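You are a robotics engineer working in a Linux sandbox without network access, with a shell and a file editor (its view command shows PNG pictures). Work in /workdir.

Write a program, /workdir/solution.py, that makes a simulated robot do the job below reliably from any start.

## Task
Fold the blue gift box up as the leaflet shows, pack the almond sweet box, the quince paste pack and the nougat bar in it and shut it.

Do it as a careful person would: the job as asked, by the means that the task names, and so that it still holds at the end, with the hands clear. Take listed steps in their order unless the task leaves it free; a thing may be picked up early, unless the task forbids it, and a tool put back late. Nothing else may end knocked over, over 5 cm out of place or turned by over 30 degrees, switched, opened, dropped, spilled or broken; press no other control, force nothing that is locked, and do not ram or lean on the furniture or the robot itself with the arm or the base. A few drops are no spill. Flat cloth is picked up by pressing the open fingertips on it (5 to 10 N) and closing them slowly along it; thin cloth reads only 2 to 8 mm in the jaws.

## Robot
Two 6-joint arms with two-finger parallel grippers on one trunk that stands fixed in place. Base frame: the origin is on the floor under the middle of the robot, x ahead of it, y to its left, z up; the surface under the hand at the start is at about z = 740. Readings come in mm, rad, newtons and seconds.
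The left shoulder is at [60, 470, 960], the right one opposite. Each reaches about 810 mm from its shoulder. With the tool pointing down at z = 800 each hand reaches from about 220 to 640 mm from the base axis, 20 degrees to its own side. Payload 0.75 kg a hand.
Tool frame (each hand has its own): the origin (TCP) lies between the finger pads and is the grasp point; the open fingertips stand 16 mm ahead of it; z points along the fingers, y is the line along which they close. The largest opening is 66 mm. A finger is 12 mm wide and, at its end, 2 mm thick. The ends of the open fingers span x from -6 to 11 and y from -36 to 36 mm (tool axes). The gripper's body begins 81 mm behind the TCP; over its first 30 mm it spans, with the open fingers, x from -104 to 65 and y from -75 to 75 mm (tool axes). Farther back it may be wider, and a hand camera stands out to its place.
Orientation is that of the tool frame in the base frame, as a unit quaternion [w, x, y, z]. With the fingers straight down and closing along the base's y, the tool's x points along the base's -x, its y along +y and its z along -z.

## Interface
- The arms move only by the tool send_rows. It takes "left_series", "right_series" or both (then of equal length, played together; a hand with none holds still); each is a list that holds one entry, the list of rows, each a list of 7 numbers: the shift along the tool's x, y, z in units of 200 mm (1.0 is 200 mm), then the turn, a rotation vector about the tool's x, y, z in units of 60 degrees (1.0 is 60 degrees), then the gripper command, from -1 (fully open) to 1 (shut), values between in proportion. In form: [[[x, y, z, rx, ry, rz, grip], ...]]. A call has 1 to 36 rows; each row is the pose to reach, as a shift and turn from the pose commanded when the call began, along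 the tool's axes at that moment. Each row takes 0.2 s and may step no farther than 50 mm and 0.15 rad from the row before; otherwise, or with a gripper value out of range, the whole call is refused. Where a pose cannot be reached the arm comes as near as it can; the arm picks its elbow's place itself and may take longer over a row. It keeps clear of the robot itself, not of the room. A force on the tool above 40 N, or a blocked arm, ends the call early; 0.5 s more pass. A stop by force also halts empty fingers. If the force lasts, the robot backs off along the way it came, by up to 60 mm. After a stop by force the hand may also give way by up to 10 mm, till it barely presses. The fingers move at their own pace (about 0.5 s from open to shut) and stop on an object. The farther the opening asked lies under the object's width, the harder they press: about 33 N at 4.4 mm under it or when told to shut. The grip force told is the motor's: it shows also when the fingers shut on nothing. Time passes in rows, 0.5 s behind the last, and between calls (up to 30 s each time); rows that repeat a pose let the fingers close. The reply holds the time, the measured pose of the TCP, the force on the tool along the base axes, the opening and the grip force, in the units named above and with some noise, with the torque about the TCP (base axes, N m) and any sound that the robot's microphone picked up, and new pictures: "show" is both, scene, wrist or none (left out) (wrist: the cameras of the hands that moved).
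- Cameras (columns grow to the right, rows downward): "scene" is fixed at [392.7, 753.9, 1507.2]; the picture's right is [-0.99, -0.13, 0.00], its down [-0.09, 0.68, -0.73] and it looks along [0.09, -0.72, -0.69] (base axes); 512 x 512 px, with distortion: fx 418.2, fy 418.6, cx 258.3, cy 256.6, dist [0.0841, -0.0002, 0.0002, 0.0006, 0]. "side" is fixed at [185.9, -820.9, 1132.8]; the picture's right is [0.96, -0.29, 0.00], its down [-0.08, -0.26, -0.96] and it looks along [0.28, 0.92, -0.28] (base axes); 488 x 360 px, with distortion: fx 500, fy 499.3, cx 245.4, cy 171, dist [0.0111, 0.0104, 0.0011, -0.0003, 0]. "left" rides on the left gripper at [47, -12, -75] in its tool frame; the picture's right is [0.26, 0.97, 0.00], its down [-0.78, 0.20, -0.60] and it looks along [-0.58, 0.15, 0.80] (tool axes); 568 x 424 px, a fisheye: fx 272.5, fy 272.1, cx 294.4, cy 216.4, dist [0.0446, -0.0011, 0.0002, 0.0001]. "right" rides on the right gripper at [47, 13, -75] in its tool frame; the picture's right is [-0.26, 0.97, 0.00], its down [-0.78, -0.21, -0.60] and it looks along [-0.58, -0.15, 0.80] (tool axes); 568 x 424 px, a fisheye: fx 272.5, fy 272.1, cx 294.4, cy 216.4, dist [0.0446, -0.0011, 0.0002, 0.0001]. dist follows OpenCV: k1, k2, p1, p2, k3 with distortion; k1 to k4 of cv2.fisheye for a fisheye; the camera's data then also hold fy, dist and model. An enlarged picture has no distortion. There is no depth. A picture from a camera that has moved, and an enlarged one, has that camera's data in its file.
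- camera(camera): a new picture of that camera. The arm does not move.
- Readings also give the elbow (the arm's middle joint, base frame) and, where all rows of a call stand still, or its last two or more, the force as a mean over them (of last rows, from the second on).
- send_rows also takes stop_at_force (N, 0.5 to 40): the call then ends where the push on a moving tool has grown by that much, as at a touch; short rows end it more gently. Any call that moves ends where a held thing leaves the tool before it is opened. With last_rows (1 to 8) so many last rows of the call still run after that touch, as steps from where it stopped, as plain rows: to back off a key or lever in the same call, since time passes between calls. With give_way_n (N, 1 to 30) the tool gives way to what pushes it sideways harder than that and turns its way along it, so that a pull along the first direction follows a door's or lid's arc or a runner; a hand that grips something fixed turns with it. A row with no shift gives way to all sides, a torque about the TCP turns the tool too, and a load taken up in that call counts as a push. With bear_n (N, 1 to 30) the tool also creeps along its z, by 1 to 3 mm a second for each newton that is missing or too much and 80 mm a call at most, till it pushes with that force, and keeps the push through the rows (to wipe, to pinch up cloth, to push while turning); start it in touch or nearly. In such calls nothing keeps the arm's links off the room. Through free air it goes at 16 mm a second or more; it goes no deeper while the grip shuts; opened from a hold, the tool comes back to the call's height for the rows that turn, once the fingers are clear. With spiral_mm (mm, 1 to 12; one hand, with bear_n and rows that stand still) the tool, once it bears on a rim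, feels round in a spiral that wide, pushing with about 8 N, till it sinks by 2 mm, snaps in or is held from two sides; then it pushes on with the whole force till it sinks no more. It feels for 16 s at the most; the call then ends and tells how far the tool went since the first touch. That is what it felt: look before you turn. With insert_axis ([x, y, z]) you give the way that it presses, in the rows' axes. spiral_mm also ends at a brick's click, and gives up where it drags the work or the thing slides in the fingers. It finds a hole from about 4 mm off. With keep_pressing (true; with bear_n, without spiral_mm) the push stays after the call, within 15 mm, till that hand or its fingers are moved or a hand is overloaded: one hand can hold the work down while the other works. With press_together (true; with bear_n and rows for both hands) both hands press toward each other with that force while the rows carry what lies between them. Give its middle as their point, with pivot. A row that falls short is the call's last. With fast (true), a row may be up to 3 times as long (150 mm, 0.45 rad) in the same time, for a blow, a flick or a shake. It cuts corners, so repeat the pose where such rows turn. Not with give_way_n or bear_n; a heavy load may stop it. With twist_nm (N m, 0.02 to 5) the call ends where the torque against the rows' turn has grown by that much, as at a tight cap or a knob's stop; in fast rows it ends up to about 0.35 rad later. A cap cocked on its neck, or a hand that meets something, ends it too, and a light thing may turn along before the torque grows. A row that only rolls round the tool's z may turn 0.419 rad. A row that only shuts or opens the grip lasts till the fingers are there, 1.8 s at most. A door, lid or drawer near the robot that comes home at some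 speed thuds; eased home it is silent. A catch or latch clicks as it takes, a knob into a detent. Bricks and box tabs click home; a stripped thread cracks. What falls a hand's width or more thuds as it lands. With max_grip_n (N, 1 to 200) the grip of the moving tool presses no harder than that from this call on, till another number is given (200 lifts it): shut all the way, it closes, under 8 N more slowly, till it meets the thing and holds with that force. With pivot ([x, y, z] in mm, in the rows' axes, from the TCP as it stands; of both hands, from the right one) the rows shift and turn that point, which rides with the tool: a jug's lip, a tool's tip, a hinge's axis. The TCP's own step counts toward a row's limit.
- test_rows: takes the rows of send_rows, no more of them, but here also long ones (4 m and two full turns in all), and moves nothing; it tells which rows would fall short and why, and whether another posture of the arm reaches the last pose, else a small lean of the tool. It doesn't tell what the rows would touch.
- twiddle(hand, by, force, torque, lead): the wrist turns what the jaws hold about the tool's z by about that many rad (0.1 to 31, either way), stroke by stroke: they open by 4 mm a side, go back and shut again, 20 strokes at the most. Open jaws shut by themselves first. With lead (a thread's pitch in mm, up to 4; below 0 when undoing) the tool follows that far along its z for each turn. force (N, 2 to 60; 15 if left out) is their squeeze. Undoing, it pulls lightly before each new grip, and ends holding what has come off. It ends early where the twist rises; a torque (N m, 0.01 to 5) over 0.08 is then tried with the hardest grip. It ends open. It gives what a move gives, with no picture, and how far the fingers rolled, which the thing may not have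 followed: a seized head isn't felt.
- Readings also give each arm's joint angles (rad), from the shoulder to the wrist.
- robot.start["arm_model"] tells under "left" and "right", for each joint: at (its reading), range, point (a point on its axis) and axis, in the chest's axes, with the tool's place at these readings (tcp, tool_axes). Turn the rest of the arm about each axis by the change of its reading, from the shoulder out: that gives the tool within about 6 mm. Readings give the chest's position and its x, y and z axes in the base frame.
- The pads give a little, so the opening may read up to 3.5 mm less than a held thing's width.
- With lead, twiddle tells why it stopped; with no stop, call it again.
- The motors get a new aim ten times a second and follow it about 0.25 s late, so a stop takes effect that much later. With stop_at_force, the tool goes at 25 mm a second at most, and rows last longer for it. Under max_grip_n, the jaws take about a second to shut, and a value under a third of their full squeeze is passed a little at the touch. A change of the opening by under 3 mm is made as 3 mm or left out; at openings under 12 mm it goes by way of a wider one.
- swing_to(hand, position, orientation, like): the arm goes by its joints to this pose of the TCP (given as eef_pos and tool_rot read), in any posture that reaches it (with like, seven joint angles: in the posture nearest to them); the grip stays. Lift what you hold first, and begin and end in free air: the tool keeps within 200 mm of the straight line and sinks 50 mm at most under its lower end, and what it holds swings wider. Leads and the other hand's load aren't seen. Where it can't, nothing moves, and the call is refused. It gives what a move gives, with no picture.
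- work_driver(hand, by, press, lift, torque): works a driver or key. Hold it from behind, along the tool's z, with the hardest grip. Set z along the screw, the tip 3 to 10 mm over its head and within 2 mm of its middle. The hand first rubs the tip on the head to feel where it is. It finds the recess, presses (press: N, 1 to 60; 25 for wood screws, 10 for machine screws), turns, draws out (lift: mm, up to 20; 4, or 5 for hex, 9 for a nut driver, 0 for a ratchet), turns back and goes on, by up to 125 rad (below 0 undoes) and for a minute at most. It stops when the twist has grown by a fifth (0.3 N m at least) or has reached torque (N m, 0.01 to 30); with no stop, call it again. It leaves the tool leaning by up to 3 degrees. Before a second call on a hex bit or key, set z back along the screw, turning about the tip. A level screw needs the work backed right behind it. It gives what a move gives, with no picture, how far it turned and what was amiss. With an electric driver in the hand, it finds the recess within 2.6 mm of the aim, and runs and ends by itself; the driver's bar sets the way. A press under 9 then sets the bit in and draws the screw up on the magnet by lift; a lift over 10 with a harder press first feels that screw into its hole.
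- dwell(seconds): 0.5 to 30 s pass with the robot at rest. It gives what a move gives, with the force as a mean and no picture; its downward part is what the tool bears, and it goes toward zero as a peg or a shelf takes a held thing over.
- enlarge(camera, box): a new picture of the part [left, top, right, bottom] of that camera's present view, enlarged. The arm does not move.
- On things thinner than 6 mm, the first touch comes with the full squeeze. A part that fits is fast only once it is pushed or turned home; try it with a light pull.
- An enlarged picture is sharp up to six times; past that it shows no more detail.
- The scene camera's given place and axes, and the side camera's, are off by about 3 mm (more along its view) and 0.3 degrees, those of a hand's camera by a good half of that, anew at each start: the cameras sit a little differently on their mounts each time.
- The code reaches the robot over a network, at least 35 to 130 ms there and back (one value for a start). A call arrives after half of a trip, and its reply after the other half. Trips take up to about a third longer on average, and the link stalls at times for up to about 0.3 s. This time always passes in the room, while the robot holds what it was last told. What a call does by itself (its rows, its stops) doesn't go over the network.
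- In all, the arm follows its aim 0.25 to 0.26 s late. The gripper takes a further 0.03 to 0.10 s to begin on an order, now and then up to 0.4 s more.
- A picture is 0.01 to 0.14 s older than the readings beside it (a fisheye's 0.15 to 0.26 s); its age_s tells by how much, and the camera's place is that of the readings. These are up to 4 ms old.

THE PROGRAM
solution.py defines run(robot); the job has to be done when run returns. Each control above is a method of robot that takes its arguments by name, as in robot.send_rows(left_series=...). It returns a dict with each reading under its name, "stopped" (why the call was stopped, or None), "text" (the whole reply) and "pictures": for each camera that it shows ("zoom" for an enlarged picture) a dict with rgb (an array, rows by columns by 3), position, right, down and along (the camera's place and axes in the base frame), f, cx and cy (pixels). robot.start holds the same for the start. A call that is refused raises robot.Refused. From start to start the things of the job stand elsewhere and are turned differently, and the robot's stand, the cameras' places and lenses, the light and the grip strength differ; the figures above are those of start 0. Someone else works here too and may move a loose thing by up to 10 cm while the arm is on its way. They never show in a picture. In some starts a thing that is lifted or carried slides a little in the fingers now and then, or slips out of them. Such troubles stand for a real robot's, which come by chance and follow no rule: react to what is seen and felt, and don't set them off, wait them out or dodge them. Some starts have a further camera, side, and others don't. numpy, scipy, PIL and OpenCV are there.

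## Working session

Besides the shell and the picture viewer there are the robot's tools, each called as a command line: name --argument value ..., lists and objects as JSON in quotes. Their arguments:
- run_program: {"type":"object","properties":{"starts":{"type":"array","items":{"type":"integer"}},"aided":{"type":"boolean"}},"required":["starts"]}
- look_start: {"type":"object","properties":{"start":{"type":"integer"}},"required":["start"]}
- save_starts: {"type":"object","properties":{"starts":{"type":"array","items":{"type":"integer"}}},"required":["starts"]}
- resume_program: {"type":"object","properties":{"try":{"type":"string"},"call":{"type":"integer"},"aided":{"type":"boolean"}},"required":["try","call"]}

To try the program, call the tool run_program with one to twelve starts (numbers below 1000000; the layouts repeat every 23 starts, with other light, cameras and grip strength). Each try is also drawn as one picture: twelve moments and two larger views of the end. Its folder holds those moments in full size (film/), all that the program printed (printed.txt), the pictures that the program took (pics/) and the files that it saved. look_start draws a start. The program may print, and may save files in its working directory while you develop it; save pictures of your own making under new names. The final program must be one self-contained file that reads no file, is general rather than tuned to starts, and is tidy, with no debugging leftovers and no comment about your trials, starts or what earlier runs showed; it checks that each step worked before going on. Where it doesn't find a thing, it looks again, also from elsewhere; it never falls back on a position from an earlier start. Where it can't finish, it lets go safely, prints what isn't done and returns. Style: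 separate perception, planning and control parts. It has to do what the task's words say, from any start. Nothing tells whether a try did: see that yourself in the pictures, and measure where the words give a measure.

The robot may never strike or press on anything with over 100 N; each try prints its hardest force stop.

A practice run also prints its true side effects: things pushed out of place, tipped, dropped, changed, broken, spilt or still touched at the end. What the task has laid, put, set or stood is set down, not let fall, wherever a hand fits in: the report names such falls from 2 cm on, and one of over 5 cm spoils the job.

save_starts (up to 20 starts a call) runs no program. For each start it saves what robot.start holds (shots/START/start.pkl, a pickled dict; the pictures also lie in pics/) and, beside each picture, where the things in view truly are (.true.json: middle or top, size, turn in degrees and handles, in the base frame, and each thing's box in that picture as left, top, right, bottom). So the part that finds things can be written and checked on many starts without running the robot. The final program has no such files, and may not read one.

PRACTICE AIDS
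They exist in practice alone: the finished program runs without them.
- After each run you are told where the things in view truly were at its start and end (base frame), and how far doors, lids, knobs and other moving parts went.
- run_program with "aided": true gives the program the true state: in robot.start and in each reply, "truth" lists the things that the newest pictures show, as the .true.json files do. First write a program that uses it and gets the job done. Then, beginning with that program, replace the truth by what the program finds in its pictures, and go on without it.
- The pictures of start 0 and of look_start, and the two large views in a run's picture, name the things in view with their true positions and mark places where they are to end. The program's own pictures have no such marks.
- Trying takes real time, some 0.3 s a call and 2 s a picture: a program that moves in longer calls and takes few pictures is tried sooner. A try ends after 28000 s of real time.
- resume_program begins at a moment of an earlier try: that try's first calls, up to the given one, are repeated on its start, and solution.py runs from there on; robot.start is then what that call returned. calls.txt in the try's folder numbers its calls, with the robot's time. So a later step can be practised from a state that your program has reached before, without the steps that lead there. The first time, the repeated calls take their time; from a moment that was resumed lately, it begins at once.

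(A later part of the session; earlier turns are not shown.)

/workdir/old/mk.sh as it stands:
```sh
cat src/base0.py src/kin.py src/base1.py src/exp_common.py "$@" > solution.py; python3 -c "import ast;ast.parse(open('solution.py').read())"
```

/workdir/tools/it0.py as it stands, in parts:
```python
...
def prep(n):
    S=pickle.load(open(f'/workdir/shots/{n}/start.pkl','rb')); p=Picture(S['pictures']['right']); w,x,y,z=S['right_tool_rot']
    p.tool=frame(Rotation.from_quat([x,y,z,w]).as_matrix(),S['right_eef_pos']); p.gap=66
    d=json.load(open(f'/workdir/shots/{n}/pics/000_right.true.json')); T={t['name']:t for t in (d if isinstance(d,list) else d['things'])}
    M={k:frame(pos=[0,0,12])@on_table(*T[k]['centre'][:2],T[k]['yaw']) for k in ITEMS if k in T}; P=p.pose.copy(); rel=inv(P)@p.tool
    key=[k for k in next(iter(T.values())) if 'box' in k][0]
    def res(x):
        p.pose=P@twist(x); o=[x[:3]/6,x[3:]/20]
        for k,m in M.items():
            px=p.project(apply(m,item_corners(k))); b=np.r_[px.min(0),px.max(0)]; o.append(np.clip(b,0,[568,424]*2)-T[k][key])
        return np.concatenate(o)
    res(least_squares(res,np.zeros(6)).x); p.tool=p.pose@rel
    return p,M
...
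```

```bash
cd /workdir && sed -i "s/for k in ITEMS if k in T}/for k in ITEMS if k in T and 'box' in T[k]}/; s/key=\[k for k.*/key='box'/" tools/it0.py && python3 tools/it0.py 2>&1 | tail -25
```

```text
 0 | V 0.19 0.69 e  90 y -9  0.07  0.43 | V 0.25 0.57 e   2 y  0  0.27  0.54 | - 0.06 0.15 e  39 y-88  0.02  0.01
 1 | - 0.04 0.03 e  10 y  1  0.10  0.49 | V 0.10 0.31 e   9 y  1  0.30  0.70 | V 0.14 0.10 e 339 y-57  0.06  0.00
 2 | V 0.84 1.00 e   2 y  0  0.10  0.52 | V 0.78 0.74 e   8 y  3  0.33  0.57 | V 0.25 0.33 e  14 y  2  0.04  0.01
 3 | V 0.11 0.62 e  84 y -9  0.09  0.41 | V 0.30 0.59 e   6 y  0  0.34  0.64 | - 0.08 0.09 e   5 y  2  0.07  0.01
 4 | V 0.16 0.80 e   5 y  0  0.12  0.54 | V 0.27 0.44 e   6 y  3  0.35  0.68 | V 0.06 0.11 e  10 y  2  0.07  0.03
 5 | V 0.25 0.78 e  85 y-10  0.08  0.42 | V 0.35 0.54 e   6 y -1  0.30  0.54 | - 0.07 0.07 e 277 y 85  0.10  0.02
 6 | - 0.09 0.35 e  26 y-90  0.04  0.43 | V 0.12 0.25 e   1 y  0  0.21  0.53 | V 0.11 0.06 e 284 y  5  0.02 -0.04
 7 | V 0.21 0.36 e  90 y -8 -0.01  0.33 | V 0.64 0.57 e   1 y  1  0.22  0.53 | V 0.24 0.12 e 182 y 15 -0.00 -0.01
 8 | V 0.26 0.90 e  91 y -9  0.05  0.39 | V 0.66 0.82 e   7 y  0  0.29  0.56 | V 0.25 0.21 e  10 y -1  0.03 -0.01
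 9 | V 0.37 0.90 e   2 y  3  0.09  0.47 | V 0.46 0.72 e   1 y  0  0.27  0.51 | V 0.17 0.22 e  13 y  2  0.04 -0.00
10 | V 0.26 0.86 e  90 y-12  0.06  0.44 | V 0.41 0.90 e   8 y -3  0.29  0.63 | V 0.26 0.21 e   9 y -1  0.04  0.03
11 | V 0.41 0.82 e  83 y -9  0.00  0.42 | V 0.66 0.84 e   7 y  0  0.20  0.57 | V 0.16 0.39 e  91 y-10  0.01 -0.00
12 | V 0.14 0.57 e  90 y -9  0.04  0.38 | V 0.29 0.57 e   1 y  0  0.29  0.60 | V 0.21 0.26 e  11 y -1  0.03 -0.02
13 | V 0.15 0.16 e 168 y  0  0.01  0.28 | V 0.52 0.90 e   2 y  0  0.37  0.64 | - 0.39 0.27 e  11 y -1  0.04  0.02
14 | x 0.08 0.29                       | V 0.08 0.31 e  20 y-28  0.24  0.38 | V 0.19 0.45 e   6 y-11  0.06  0.04
15 | V 0.21 0.65 e  91 y -8  0.03  0.38 | V 0.40 0.75 e   0 y -2  0.27  0.66 | V 0.20 0.20 e  13 y  0  0.03  0.01
16 | V 0.17 0.61 e  84 y-10  0.07  0.40 | V 0.32 0.65 e   6 y -1  0.28  0.60 | V 0.10 0.18 e  14 y -2  0.02 -0.02
17 | V 0.47 0.93 e  90 y -7  0.04  0.41 | V 0.68 0.75 e   7 y -1  0.31  0.56 | V 0.58 0.30 e  12 y  1  0.01 -0.01
18 | - 0.18 0.79 e  83 y-10  0.02  0.11 | V 0.36 0.69 e   1 y -1  0.31  0.54 | V 0.14 0.12 e  14 y -2  0.05  0.01
19 | V 0.10 0.53 e  90 y -8  0.08  0.46 | V 0.24 0.41 e   1 y  1  0.35  0.66 | V 0.23 0.39 e  11 y  3  0.04  0.02
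20 | V 0.11 0.62 e  91 y -9  0.05  0.46 | V 0.22 0.43 e   1 y  0  0.30  0.65 | V 0.15 0.39 e  12 y  2  0.01  0.02
21 | V 0.07 0.19 e 170 y  2  0.08  0.45 | V 0.16 0.26 e   3 y -1  0.31  0.62 | V 0.15 0.22 e   9 y  1  0.04  0.03
22 | V 0.12 0.29 e  32 y-90  0.05  0.43 | V 0.25 0.43 e   0 y  0  0.27  0.57 | V 0.19 0.16 e 306 y  2  0.01 -0.05
26.549397230148315
```

```bash
cd /workdir; ls; wc -l src/*.py; cat mk.sh
```

```text
__pycache__
dry.sh
mk.sh
old
pics
runs
shots
solution.py
src
start0
tools
view
x
  294 src/arm.py
  130 src/dev.py
  192 src/geo.py
   80 src/item.py
  412 src/job.py
  350 src/plan.py
  189 src/see.py
  183 src/track.py
  186 src/work.py
 2016 total
#!/bin/sh
# mk.sh experiment.py [state.pkl]
cd /workdir; cat src/geo.py src/see.py src/track.py src/item.py src/arm.py src/plan.py src/work.py src/job.py src/dev.py > solution.py
if [ -n "$2" ]; then echo "STATE='$(base64 -w0 $2)'" >> solution.py; python3 -c "import pickle,sys;print('resume call',pickle.load(open('$2','rb'))[0])"; else echo "STATE=None" >> solution.py; fi
cat $1 >> solution.py; python3 -m py_compile solution.py
```

```bash
cd /workdir; cat src/geo.py src/see.py
```

```text
import re
from collections import namedtuple

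import cv2
import numpy as np
from scipy.optimize import least_squares
from scipy.spatial.transform import Rotation

# ---------------------------------------------------------------- geometry
TABLE_Z = 740.0
HANDS = ("left", "right")
SIDE = {"left": 1, "right": -1}
EX, EY, EZ = np.eye(3)


def sd(a):
    return np.sin(np.radians(a))


def cd(a):
    return np.cos(np.radians(a))


def unit(v):
    v = np.asarray(v, float)
    return v / np.linalg.norm(v)


def frame(rot=None, pos=None):
    m = np.eye(4)
    if rot is not None:
        m[:3, :3] = rot
    if pos is not None:
        m[:3, 3] = pos
    return m


def inv(m):
    return frame(m[:3, :3].T, -m[:3, :3].T @ m[:3, 3])


def rot_of(vec):
    return cv2.Rodrigues(np.array(vec, float))[0]


def vec_of(rot):
    return Rotation.from_matrix(rot).as_rotvec()


def turn(axis, degrees, point=(0, 0, 0)):
    """The turn about the line along axis through point."""
    r, p = rot_of(np.radians(degrees) * unit(axis)), np.asarray(point, float)
    return frame(r, p - r @ p)


def apply(m, pts):
    return np.asarray(pts, float) @ m[:3, :3].T + m[:3, 3]


def aim(z, y):
    """Tool axes with the fingers along z, closing as nearly along y as they can."""
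    z, y = unit(z), np.asarray(y, float)
    y = unit(y - z * (y @ z))
    return np.column_stack([np.cross(y, z), y, z])


def blend(a, b, s):
    step = rot_of(s * vec_of(a[:3, :3].T @ b[:3, :3]))
    return frame(a[:3, :3] @ step, (1 - s) * a[:3, 3] + s * b[:3, 3])


def on_table(x, y, yaw):
    return frame(rot_of(np.radians(yaw) * EZ), (x, y, TABLE_Z))


def yaw_of(m):
    return np.degrees(np.arctan2(m[1, 0], m[0, 0]))


def levelled(m):
    return on_table(*m[:2, 3], yaw_of(m))


def wrap(a):
    return (a + 180) % 360 - 180


def cuboid(low, high):
    return np.array(np.meshgrid(*zip(low, high)), float).reshape(3, -1).T


def apart(a, b):
    """How far two places on the table differ, in mm; a turn counts at 150 mm from the middle."""
    return np.hypot(np.linalg.norm((a - b)[:2, 3]), 150 * np.radians(wrap(yaw_of(a) - yaw_of(b))))


# ---------------------------------------------------------------- the box
# Box frame: origin on the table under the middle of the floor panel, x towards
# the lid, y to the left. Outlines are those of the flat blank; each starts and
# ends on the panel's crease.
CARD = 3.0


def blank_panels():
    """name -> (parent, point on the crease, its direction, outline)."""
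    def both(half):
        return half + [(x, -y) for x, y in half[::-1]]

    def corner(cx, cy, r, start, stop, n):
        return [(cx + r * cd(a), cy + r * sd(a)) for a in np.linspace(start, stop, n)]

    ear = [(60, 85), (60, 134), (63.6, 138), (101.3, 138), (115.5, 113.3), (117, 85)]
    wing = [(123, 77.5), (125, 87), (130, 97), (138, 106), (150, 118), (168.7, 131.3),
            (203.7, 131.3), (222.7, 77.5)]
    panels = {
        "floor": (None, (0, 0), EX, both([(-56.5, 88), (56.5, 88)])),
        "front": ("floor", (-56.5, 0), EY, both([(-56.5, 85.5), (-119.3, 85.5)]
                                                + corner(-119.3, 0, 10, 90, 18, 3))),
        "back": ("floor", (56.5, 0), -EY, both([(56.5, 85.5), (120, 85.5)])),
        "lid": ("back", (120, 0), -EY, both([(120, 77.5), (230, 77.5)])),
        "tuck": ("lid", (230, 0), -EY, both([(230, 73)] + corner(262.4, 49, 24, 90, 0, 5))),
    }
    for hand, s in SIDE.items():
        def add(name, parent, y, outline):
            panels[f"{hand} {name}"] = (parent, (0, s * y), s * EX, [(u, s * v) for u, v in outline])
        add("front ear", "front", 85, [(-u, v) for u, v in ear])
        add("back ear", "back", 85, ear)
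        add("outer", "floor", 88, [(-57.7, 88), (-57.7, 151.5), (57.7, 151.5), (57.7, 88)])
        add("rim", f"{hand} outer", 151.5, [(-53.6, 151.5), (-53.6, 158), (53.6, 158), (53.6, 151.5)])
        add("inner", f"{hand} rim", 158, [(-53.6, 158), (-50.7, 220), (50.7, 220), (53.6, 158)])
        add("wing", "lid", 77.5, wing)
    return {name: (parent, np.array([*point, CARD / 2]), axis, np.array(outline, float))
            for name, (parent, point, axis, outline) in panels.items()}


PANELS = blank_panels()


def fold(angles):
    """name -> the motion that takes that panel from the flat blank to its folded place."""
    out = {}
    for name, (parent, point, axis, _) in PANELS.items():
        a = angles.get(name, 0.0)
        out[name] = np.eye(4) if parent is None else out[parent] @ turn(axis, a, point) if a else out[parent]
    return out


# ---------------------------------------------------------------- cameras
class Picture:
    """A picture with its lens and the camera's given place."""

    def __init__(self, data):
        self.rgb = np.asarray(data["rgb"])
        self.focal = np.array([data["f"], data.get("fy", data["f"])])
        self.centre = np.array([data["cx"], data["cy"]])
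        self.dist = data.get("dist")
        self.fisheye = data.get("model") == "fisheye"
        u, _, v = np.linalg.svd(np.column_stack([data["right"], data["down"], data["along"]]))
        self.pose = frame(u @ v, data["position"])
        self.size = np.array(self.rgb.shape[1::-1])

    def pixels(self, pts):
        """Pixels of points given in the camera's own frame."""
        x, y, z = np.moveaxis(pts, -1, 0)
        k = self.dist
        if self.fisheye:
            r = np.hypot(x, y)
            t = np.arctan2(r, z)
            s = t * (1 + t ** 2 * (k[0] + t ** 2 * (k[1] + t ** 2 * (k[2] + t ** 2 * k[3])))) / np.maximum(r, 1e-9)
            u, v = x * s, y * s
        else:
            z = np.maximum(z, 1e-3)
            u, v = np.clip(x / z, -3, 3), np.clip(y / z, -3, 3)
            if k is not None:
                r2 = u * u + v * v
                g = 1 + r2 * (k[0] + r2 * (k[1] + r2 * k[4]))
                u, v = (u * g + 2 * k[2] * u * v + k[3] * (r2 + 2 * u * u),
                        v * g + k[2] * (r2 + 2 * v * v) + 2 * k[3] * u * v)
        return np.stack([u, v], -1) * self.focal + self.centre

    def project(self, pts):
        return self.pixels(apply(inv(self.pose), pts))

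    def holds(self, px, margin=3):
        ok = ((px > margin) & (px < self.size - 1 - margin)).all(-1)
        if self.fisheye:
            ok &= np.linalg.norm(px - self.centre, axis=-1) < 1.1 * self.focal[0] - margin
        return ok

    def sample(self, image, px):
        px = px.astype(np.float32)
        return cv2.remap(image, px[..., 0], px[..., 1], cv2.INTER_LINEAR, borderMode=cv2.BORDER_REPLICATE)


# ---------------------------------------------------------------- perception: the flat blank
def blueness(rgb):
    return rgb[..., 2].astype(np.float32) - rgb[..., 0]


def finger_corners(gap, side):
    """Corners of one finger in the tool frame."""
    return np.array([(sx * x + (2.6 if z > 0 else 0), side * (gap / 2 + y), z) for sx in (1, -1)
                     for x, thick, z in ((6, 2, 16), (23, 24, -35), (27, 25, -48), (27, 25, -72))
                     for y in (0, thick)], float)


def fill_hull(mask, picture, corners, value=1):
    """Paints the outline of a convex body."""
    steps = np.linspace(0, 1, 6)[:, None, None, None]
    pts = (corners[:, None] * steps + corners[None] * (1 - steps)).reshape(-1, 3)
    px = np.clip(picture.project(pts), -2000, 2000)
    cv2.fillConvexPoly(mask, cv2.convexHull(px.round().astype(np.int32)), value)


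def finger_mask(picture, margin=21):
    """1 where the camera's own fingers may be."""
    mask = np.zeros(picture.rgb.shape[:2], np.uint8)
    for side in (1, -1):
        fill_hull(mask, picture, apply(picture.tool, finger_corners(picture.gap, side)))
    return cv2.dilate(mask, np.ones((margin, margin), np.uint8)).astype(np.float32)


def draw_blank(pose, scale, size):
    """The blank from above, in a square picture that has x along its columns."""
    image = np.zeros((size, size), np.uint8)
    for _, _, _, outline in PANELS.values():
        pts = (outline @ pose[:2, :2].T + pose[:2, 3]) / scale + size // 2
        cv2.fillPoly(image, [(16 * pts).round().astype(np.int32)], 1, shift=4)
    return image


def edge_points(outline, step):
    """Points along a polygon, with its outward normals there."""
    after = np.roll(outline, -1, axis=0)
    sign = np.sign(np.sum(outline[:, 0] * after[:, 1] - outline[:, 1] * after[:, 0]))
    for a, b in zip(outline, after):
        length = np.linalg.norm(b - a)
        n = max(1, int(length / step))
        for s in (np.arange(n) + 0.5) / n if length > 5 else ():
            yield a + s * (b - a), sign * np.array([b[1] - a[1], a[0] - b[0]]) / length


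def blank_edges():
    """Points on the cut edges of the flat blank's upper face, and the normals there."""
    image = draw_blank(np.eye(4), 0.5, 1200)
    points, normals = [], []
    for _, _, _, outline in PANELS.values():
        for p, n in edge_points(outline, 4):
            x, y = (2 * (p + np.outer((1, 2, 3.5), n)) + 600).round().astype(int).T
            on_tab = abs(p[1]) > 219 and 16 < abs(p[0]) < 43
            if not on_tab and not image[y, x].any():
                points.append([*p, CARD])
                normals.append([*n, 0])
    for su in (1, -1):
        for sv in (1, -1):
            for u in np.linspace(20, 39.4, 6):
                points += [[su * u, sv * 79.7, CARD], [su * u, sv * 84.3, CARD]]
                normals += [[0, sv, 0], [0, -sv, 0]]
    return np.array(points), np.array(normals, float)


BLANK_POINTS, BLANK_NORMALS = blank_edges()


def spot_blank(picture):
    """Roughly where the flat blank lies, and how much of it shows there (0 to 1)."""
    scale, half, corner = 5.0, 62, np.array([-150.0, -550.0])
    x, y = np.meshgrid(corner[0] + scale * np.arange(230), corner[1] + scale * np.arange(290))
    px = picture.project(np.stack([x, y, np.full_like(x, TABLE_Z)], -1))
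    seen = picture.holds(px) & (picture.sample(finger_mask(picture), px) < 0.5)
    blue = picture.sample(blueness(picture.rgb), px)
    evidence = (np.clip((blue - 10) / 25, -1, 1) * seen).astype(np.float32)
    best = (-1, None)
    for yaw in range(-180, 180, 3):
        shape = draw_blank(on_table(0, 0, yaw), scale, 2 * half + 1)
        template = 2.0 * shape - cv2.dilate(shape, np.ones((9, 9), np.uint8))
        _, score, _, at = cv2.minMaxLoc(cv2.matchTemplate(evidence, template.astype(np.float32), cv2.TM_CCORR))
        if score / np.abs(template).sum() > best[0]:
            best = (score / np.abs(template).sum(), on_table(*(corner + scale * (np.array(at) + half)), yaw))
    return best[1], best[0]


def twist(x):
    """A small motion: three shifts (mm) and three turns (hundredths of a radian)."""
    return frame(rot_of(x[3:] / 100), x[:3])


def blue_borders(picture, blue, hidden, px, normals, reach):
    """How far along each normal the nearest end of blue lies, and whether there is one."""
    t = np.arange(-reach - 3, reach + 3.01, 0.5)
    lines = px[:, None] + t[:, None] * normals[:, None]
    value = np.clip(picture.sample(blue, lines), 0, None)
    hid = picture.sample(hidden, lines) > 0.01
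    over = value[:, 6:] - value[:, :-6] / 2
    ends = (value[:, :-12] > 25) & (over[:, :-6] >= 0) & (over[:, 1:-5] < 0) & ~hid[:, 12:] & ~hid[:, :-12]
    i, k = np.arange(len(px)), np.argmin(np.where(ends, np.abs(t[6:-6]), np.inf), axis=1)
    part = over[i, k] / np.maximum(over[i, k] - over[i, k + 1], 1e-6)
    return t[6:-6][k] + 0.5 * np.clip(part, 0, 1), ends[i, k] & picture.holds(px, 6)


def fit_blank(picture, guess):
    """The blank's pose as the camera sees it, that pose's weight, and the share of edges that fit."""
    blue, hidden, seen = blueness(picture.rgb), finger_mask(picture), inv(picture.pose) @ guess
    for reach in (30, 24, 18, 12, 8, 5, 3, 3, 2):
        px = picture.pixels(apply(seen, BLANK_POINTS))
        along = picture.pixels(apply(seen, BLANK_POINTS + 0.5 * np.cross(EZ, BLANK_NORMALS))) - px
        normals = along[:, ::-1] * [-1, 1] / np.linalg.norm(along, axis=1)[:, None]
        away, found = blue_borders(picture, blue, hidden, px, normals, reach)
        if found.sum() < 40:
            return seen, np.zeros((6, 6)), 0.0
        points, target, n = BLANK_POINTS[found], (px + away[:, None] * normals)[found], normals[found]

        def misfit(x):
            return ((picture.pixels(apply(twist(x) @ seen, points)) - target) * n).sum(1)

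        for _ in range(4):
            r = misfit(np.zeros(6))
            jac = np.stack([(misfit(0.01 * e) - r) / 0.01 for e in np.eye(6)], 1)
            w = (1 + (r / max(0.5, reach / 4)) ** 2) ** -2
            weight = jac.T @ (jac * w[:, None])
            seen = twist(-np.linalg.solve(weight + 0.05 * reach * np.eye(6), jac.T @ (w * r))) @ seen
    showing = picture.holds(px, 6) & (picture.sample(hidden, px[None])[0] < 0.01)
    return seen, weight, (np.abs(r) < 1).sum() / max(showing.sum(), 120)


def finger_tips(hand):
    """The corners of the open fingers that stand out in that hand's picture (tool frame)."""
    return np.array([[8.1, 33 * SIDE[hand], 15.3], [8.9, -33 * SIDE[hand], 13.7]])


def find_tips(pictures):
    """The pixels of finger_tips in pictures taken by one open hand."""
    image = np.median([p.rgb.max(-1) for p in pictures], axis=0).astype(np.uint8)
    first, r, out = pictures[0], 24, []
    for tip in finger_tips(first.hand):
        x, y = first.project(apply(first.tool, tip)).round().astype(int)
        patch = cv2.resize(image[y - r:y + r + 1, x - r:x + r + 1], None, fx=4, fy=4, interpolation=cv2.INTER_CUBIC)
        dark = cv2.threshold(patch, 0, 1, cv2.THRESH_BINARY_INV + cv2.THRESH_OTSU)[1]
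        _, labels, stats, _ = cv2.connectedComponentsWithStats(
            cv2.morphologyEx(dark, cv2.MORPH_OPEN, np.ones((5, 5), np.uint8)))
        rows, cols = np.nonzero(labels == 1 + np.argmax(stats[1:, 4]))
        ahead = -0.6 * np.sign(tip[1]) * cols - rows
        end = ahead > ahead.max() - 3
        out.append(np.array([cols[end].mean(), rows[end].mean()]) / 4 - 0.375 + [x - r, y - r])
    return np.array(out)


def calibrate(arms, views):
    """Fits the arms' joint offsets and camera mounts to views (picture, the blank as seen, weight).

    Returns the blank's place, and how far each view disagrees with it.
    """
    spread = np.r_[np.radians([1, 0.5, 0.5, 2.5, 2.5, 3]), 1.2, 1.2, 1.2, 0.3, 0.3, 0.3]
    roots = [np.linalg.cholesky(np.linalg.inv(4 * np.linalg.inv(weight) + 0.02 * np.eye(6))).T for _, _, weight in views]
    taken = {hand: [picture for picture, _, _ in views if picture.hand == hand] for hand in HANDS}
    tips = {hand: find_tips(pictures) for hand, pictures in taken.items()}

    def own(x):
        return dict(zip(HANDS, x[:24].reshape(2, 12) * spread))

    def errors(x):
        for (picture, seen, _), root in zip(views, roots):
            p = own(x)[picture.hand]
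            camera = arms[picture.hand].camera_pose(picture.q, picture.given, p[:6], twist(p[6:]))
            e = inv(camera) @ on_table(*x[24:]) @ inv(seen)
            yield root @ np.r_[e[:3, 3], 100 * vec_of(e[:3, :3])]

    def misfit(x):
        out = [x[:24], *errors(x)]
        for hand, p in own(x).items():
            px = taken[hand][0].pixels(apply(inv(arms[hand].camera @ twist(p[6:])), finger_tips(hand)))
            out.append((px - tips[hand]).ravel() / 0.6)
        return np.concatenate(out)

    first = views[0][0].pose @ views[0][1]
    x = np.r_[np.zeros(24), first[:2, 3], yaw_of(first)]
    for loss in ("linear", "cauchy"):
        x = least_squares(misfit, x, loss=loss, f_scale=3.0, max_nfev=30).x
    for hand, p in own(x).items():
        arms[hand].recalibrate(p[:6], twist(p[6:]))
    return on_table(*x[24:]), [np.linalg.norm(e) for e in errors(x)]
```

```bash
cd /workdir; cat src/track.py src/item.py
```

```text
# ---------------------------------------------------------------- perception: the box at any stage
def panel_rings():
    """For each panel: points round its outline, the outward normals of the sides between them,
    and which of those sides are cut (and so show the brown core of the card)."""
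    rings = []
    for name, (parent, point, axis, outline) in PANELS.items():
        ring = np.vstack([np.linspace(a, b, int(np.linalg.norm(b - a) / 18) + 2)[:-1]
                          for a, b in zip(outline, np.roll(outline, -1, axis=0))])
        sides = np.roll(ring, -1, axis=0) - ring
        middles = ring + sides / 2
        normals = sides[:, ::-1] * [1, -1]
        normals *= np.sign(np.sum(normals * (middles - ring.mean(0))))
        cut = np.ones(len(ring), bool)
        for other, (above, at, along, _) in PANELS.items():
            if above == name or (other == name and parent):
                cut &= np.abs((middles - at[:2]) @ np.cross(EZ, along)[:2]) > 0.6
        rings.append((np.vstack([np.c_[ring, np.full(len(ring), z)] for z in (0, CARD)]), normals, cut))
    return rings


RINGS = panel_rings()
SLOTS = np.array([[(su * u, sv * v, CARD) for u, v in ((17.7, 79.7), (41.7, 79.7), (41.7, 84.3), (17.7, 84.3))]
                  for su in (1, -1) for sv in (1, -1)])


def back_to_front(places, corners, pixels):
    """The order in which to paint the panels, given in the camera's frame."""
    normals = np.array([m[:3, 2] for m in places])
    offsets = np.array([m[:3, 2] @ apply(m, CARD / 2 * EZ) for m in places])
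    heights = [(points @ normals.T - offsets) * -np.sign(offsets) for points in corners]
    behind, before = np.array([h.max(0) < 3.5 for h in heights]), np.array([h.min(0) > -3.5 for h in heights])
    low, high = np.array([p.min(0) for p in pixels]), np.array([p.max(0) for p in pixels])
    hides = ~behind & ~before.T & ((low[:, None] < high) & (high[:, None] > low)).all(2)
    left, order = list(range(len(places))), []
    while left:
        order.append(left.pop(int(np.argmin(hides[np.ix_(left, left)].sum(1)))))
    return order


def blue_share(rgb):
    """From 0 to 1: how surely each pixel shows the box's blue, in any light."""
    return np.clip((blueness(rgb) / (20.0 + rgb[..., 2] + rgb[..., 0]) + 0.02) / 0.18, 0, 1).astype(np.float32)


class BoxView:
    """A picture from a hand, to be compared with drawings of the box. hidden are convex bodies in the way."""

    def __init__(self, picture, hidden=()):
        self.picture, self.blue = picture, blue_share(picture.rgb)
        covered = finger_mask(picture)
        for corners in hidden:
            if apply(inv(picture.pose), corners)[:, 2].min() > 10:
                fill_hull(covered, picture, corners)
        grid = np.stack(np.meshgrid(*map(np.arange, picture.size)), -1)
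        light = cv2.GaussianBlur(picture.rgb.max(-1).astype(np.float32), (5, 5), 1)
        self.clear = ((covered < 0.5) & picture.holds(grid)) * np.clip((light - 10) / 14, 0, 1)

    def draw(self, box, angles, zoom):
        """1 where the box would show its blue."""
        base = inv(self.picture.pose) @ box
        places = [base @ m for m in fold(angles).values()]
        corners = [apply(m, ring) for m, (ring, _, _) in zip(places, RINGS)] + [apply(base, SLOTS.reshape(-1, 3))]
        pixels = (16 * ((self.picture.pixels(np.vstack(corners)) + 0.5) * zoom - 0.5)).round().astype(np.int32)
        pixels = np.split(pixels, np.cumsum([len(c) for c in corners[:-1]]))
        image = np.zeros((self.picture.size[::-1] * zoom).astype(int), np.uint8)
        for k in back_to_front(places, corners[:-1], pixels[:-1]):
            (ring, normals, cut), eye = RINGS[k], inv(places[k])[:3, 3]
            under, over = pixels[k].reshape(2, -1, 2)
            after = np.arange(1, len(cut) + 1) % len(cut)
            sides = np.stack([under, under[after], over[after], over], 1)
            facing = ((eye[:2] - ring[:len(cut), :2]) * normals).sum(1) > 0
            for chosen, value in ((facing & ~cut, 255), (facing & cut, 0)):
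                if chosen.any():
                    cv2.fillPoly(image, sides[chosen], value, shift=4)
            if abs(eye[2] - CARD / 2) > CARD:
                cv2.fillPoly(image, [over if eye[2] > 0 else under], 255, shift=4)
            if k == 0:
                cv2.fillPoly(image, pixels[-1].reshape(-1, 4, 2), 0, shift=4)
        return image

    def misfit(self, box, angles, shrink):
        """Drawing less picture, at 1 / shrink of the picture's size."""
        zoom = 2 if shrink < 3 else 1
        drawn = cv2.resize(self.draw(box, angles, zoom), tuple(self.picture.size), interpolation=cv2.INTER_AREA)
        error = (drawn.astype(np.float32) / 255 - self.blue) * self.clear
        return cv2.GaussianBlur(cv2.resize(error, None, fx=1 / shrink, fy=1 / shrink, interpolation=cv2.INTER_AREA),
                                (5, 5), 0.8).ravel() * shrink

    def agreement(self, box, angles):
        """The share of blue, drawn or seen near the drawing, that is both; and the drawn area in pixels."""
        drawn = self.draw(box, angles, 1) / np.float32(255)
        near = cv2.dilate(drawn, np.ones((25, 25), np.uint8)) * self.clear
        return ((np.minimum(drawn, self.blue) * near).sum() / (1 + (np.maximum(drawn, self.blue) * near).sum()),
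                (drawn * self.clear).sum())


def disagreement(views, box, angles, shrink=2):
    return sum(np.square(view.misfit(box, angles, shrink)).sum() for view in views)


def refine_box(views, box, angles, free, shrinks=(8, 8, 4, 4, 4, 2, 2, 2), firm=0.01):
    """Fits the box's place and the angles of the free creases; firm is the cost of changing them."""
    def state(x):
        return box @ frame(rot_of(np.radians(x[2] / 2) * EZ), [x[0], x[1], 0]), {
            **angles, **{name: angles.get(name, 0) + 1.5 * d for name, d in zip(free, x[3:])}}

    def misfit(x, shrink):
        return np.concatenate([view.misfit(*state(x), shrink) for view in views])

    def slope(x, r, axis, shrink):
        """Of the misfit along one axis, from a step that moves no edge farther than it is blurred."""
        for step in (0.4 + shrink / 4) * np.array([1, 0.4, 0.16]):
            change = misfit(x + step * axis, shrink) - r
            if np.abs(change).max() < 0.4 * shrink:
                break
        return change / step

    x = np.zeros(3 + len(free))
    prior = np.r_[np.full(3, firm), np.full(len(free), 0.25 + min(firm, 1))]
    for shrink in shrinks:
        r = misfit(x, shrink)
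        jac = np.stack([slope(x, r, axis, shrink) for axis in np.eye(len(x))], 1)
        moving = jac.any(1)
        jac = jac[moving]
        change = -np.linalg.solve(jac.T @ jac + np.diag(prior + 0.3), jac.T @ r[moving] + prior * x)
        x = min((x + s * change for s in (0, 0.5, 1.2, 2.5)),
                key=lambda y: np.square(misfit(y, shrink)).sum() + prior @ y ** 2)
    return state(x)


def search_box(views, box, angles):
    """The likeliest place of a box that has been pushed aside."""
    points = box_points(np.eye(4), angles)[::2]
    shifts = np.mgrid[-140:141:10, -140:141:10, 0:1].reshape(3, -1).T
    maps = [cv2.blur((2 * view.blue - 1.3) * view.clear, (9, 9)) for view in views]
    options = []
    for yaw in range(-60, 61, 6):
        turned = box @ turn(EZ, yaw)
        score = 0
        for view, image in zip(views, maps):
            px = view.picture.project(apply(turned, points) + shifts[:, None])
            score = score + (view.picture.sample(image, px) * view.picture.holds(px)).sum(1)
        options += [frame(pos=shifts[k]) @ turned for k in np.argsort(score)[-3:]]
    return min(options, key=lambda place: disagreement(views, place, angles, 8))


def track_box(views, box, angles, free, before, held=False):
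    """The box's place and angles, and how well they explain the views (0 to 1).

    before gives other angles for some creases: those that they still have if the last step failed.
    held says that a hand has kept the box in its place.
    """
    doubts = [{name: angle} for name, angle in before.items()] + [before] * (len(before) > 1)
    # With all walls up, little of the outline tells a shift of the box from a tilt of its lid.
    firm = 0.01 if angles["left outer"] < 78 else 60 if held else 12

    def agreement(state):
        shares, areas = np.array([view.agreement(*state) for view in views]).T
        return shares @ areas / (1 + areas.sum())

    def resolved(place, found, margin):
        """Tries the doubtful creases at all angles; leaving the expected ones has to pay by margin."""
        for doubt in doubts[::-1]:
            span = max(10, *(abs(doubt[name] - angles[name]) for name in doubt))
            options = [{**found, **{name: angles[name] + s * (doubt[name] - angles[name]) for name in doubt}}
                       for s in np.arange(-21, span + 10, 3) / span]
            found = min([found] + options, key=lambda option: disagreement(views, place, option)
                        + margin * min(1, max(abs(option[name] - angles[name]) for name in doubt) / 30))
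        return found

    def fitted(place):
        place, _ = refine_box(views, place, angles, [], (8, 8, 4, 4), firm)
        return refine_box(views, place, resolved(place, angles, 60), free, firm=firm)

    place, found = fitted(box)
    if agreement((place, found)) < 0.96:
        other = fitted(search_box(views, box, angles))
        if disagreement(views, *other) + 30 * firm < disagreement(views, place, found):
            place, found = other
    best = refine_box(views, place, resolved(place, found, 12), free, (4, 4, 2, 2), firm)
    return *best, agreement(best)


# ---------------------------------------------------------------- perception: the sweets
# Each has a label on top: lettering inside a dark line. tint is log(red / green), log(green / blue) of its paper.
Item = namedtuple("Item", "size tint")
ITEMS = {"almond sweet box": Item((80, 45, 18), (0.04, 0.47)),
         "quince paste pack": Item((70, 40, 18), (0.26, 0.62)),
         "nougat bar": Item((95, 30, 20), (0.02, 0.0))}
LINE = np.array([0.925, 0.834])  # the shares of an item's length and width that the line encloses


def item_corners(name, margin=0):
    """In the item's frame, which has its origin under the item's middle and x along it."""
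    length, width, height = ITEMS[name].size
    return cuboid(np.array([-length / 2, -width / 2, 0]) - margin, np.array([length / 2, width / 2, height]) + margin)


def label_maps(picture, plane, half, scale=1.0):
    """What a picture shows on a plane, so far round its origin: the strength of fine dark strokes, the
    paper's tint, and where the view is clear."""
    ticks = np.arange(-half, half + 0.01, scale)
    px = picture.project(apply(plane, np.stack([*np.meshgrid(ticks, ticks), np.zeros(2 * ticks.shape)], -1)))
    rgb = picture.sample(cv2.GaussianBlur(picture.rgb.astype(np.float32), (3, 3), 0.5), px)
    paper = cv2.morphologyEx(rgb, cv2.MORPH_CLOSE, np.ones(2 * (2 * int(2.5 / scale) + 1,))) + 12
    clear = picture.holds(px) & (picture.sample(finger_mask(picture, 5), px) < 0.5)
    return (1 - (rgb[..., 1] + 12) / paper[..., 1]) * clear, np.log(paper[..., :2] / paper[..., 1:]), clear


def spot_item(picture, name, place, reach, yaws=range(0, 180, 3)):
    """Searches round a place, in the plane of its label, for an item. Returns a score (0 to 1) and its place."""
    (length, width, height), tint = ITEMS[name]
    x, y = (LINE * (length, width) / 2).round().astype(int)
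    half = int(reach + x + 12)
    ink, tints, _ = label_maps(picture, place @ frame(pos=height * EZ), half)
    alike = np.exp(-np.square((tints - tint) / (0.22, 0.32)).sum(-1) / 2)
    maps, best = np.dstack([np.minimum(ink, 0.4), alike]).astype(np.float32), (0, place)
    for yaw in yaws:
        turning = cv2.getRotationMatrix2D((half, half), yaw, 1)
        ink, alike = cv2.split(cv2.warpAffine(maps, turning, maps.shape[:2]))
        along, across = cv2.blur(ink, (2 * x - 7, 1)), cv2.blur(ink, (1, 2 * y - 5))
        score = np.minimum(cv2.blur(ink, (2 * x - 15, 2 * y - 9)) / 0.08, 1) * cv2.blur(alike, (2 * x - 1, 2 * y - 1))
        for line, axis, at in ((along, 0, y), (along, 0, -y), (across, 1, x), (across, 1, -x)):
            ridge = cv2.dilate(line, np.ones((3, 1) if axis == 0 else (1, 5))) - np.roll(line, 3 * np.sign(-at), axis)
            score *= np.roll(0.55 + 0.45 * np.clip(ridge / 0.15, 0, 1), -at, axis)
        _, top, _, at = cv2.minMaxLoc(cv2.GaussianBlur(score, (5, 3), 1))
        if top > best[0]:
            best = (top, place @ turn(EZ, yaw) @ frame(pos=[at[0] - half, at[1] - half, 0]))
    return best


def fit_item(picture, name, guess, tilting=1.0):
    """An item's pose from its label's line, and the share of that line which fits. It may tilt by
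    about so many degrees from the guess."""
    length, width, height = ITEMS[name].size
    x, y = LINE * (length, width) / 2
    points, normals = map(np.array, zip(*edge_points(np.array([(x, y), (-x, y), (-x, -y), (x, -y)]), 2.5)))
    straight = (np.abs(points) < (x - 2, y - 2)).any(1)
    points, normals = (np.c_[a[straight], np.zeros(straight.sum())] for a in (points, normals))
    green, hidden = picture.rgb[..., 1].astype(np.float32) + 12, finger_mask(picture, 1)
    label, spread = guess @ frame(pos=height * EZ), np.array([10, 10, 5, 1.75 * tilting, 1.75 * tilting, 15])
    state, t = np.zeros(6), np.arange(-9, 9.01, 0.25)
    for reach in (5, 4, 3, 2, 1.5):
        lines = apply(label @ twist(state), points[:, None] + t[:, None] * normals[:, None])
        px = picture.project(lines)
        value = cv2.GaussianBlur(picture.sample(green, px), (5, 1), 1)
        ink = 1 - value / cv2.morphologyEx(value, cv2.MORPH_CLOSE, np.ones((1, 15)))
        peaks = (ink > 0.1) & (ink >= cv2.dilate(ink, np.ones((1, 7)))) & (np.abs(t) <= reach)
        i, k = np.arange(len(points)), np.argmax(np.where(peaks, np.minimum(ink, 0.3) - 0.03 * np.abs(t - 1), -1), axis=1)
        showing = picture.holds(px[i, k]) & (picture.sample(hidden, px)[i, k] < 0.5)
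        found = peaks[i, k] & showing
        eye, rays = picture.pose[:3, 3], lines[i, k][found] - picture.pose[:3, 3]

        def misfit(s):
            back = inv(label @ twist(s))
            start, ways = apply(back, eye), rays @ back[:3, :3].T
            return np.r_[((start - ways * start[2] / ways[:, 2:] - points[found]) * normals[found]).sum(1), s / spread]

        state = least_squares(misfit, state, loss="cauchy", f_scale=reach / 4, max_nfev=15).x
    fitting = (np.abs(misfit(state)[:-6]) < 0.7).sum()
    return label @ twist(state) @ frame(pos=-height * EZ), fitting / max(showing.sum(), 0.7 * len(points))
```

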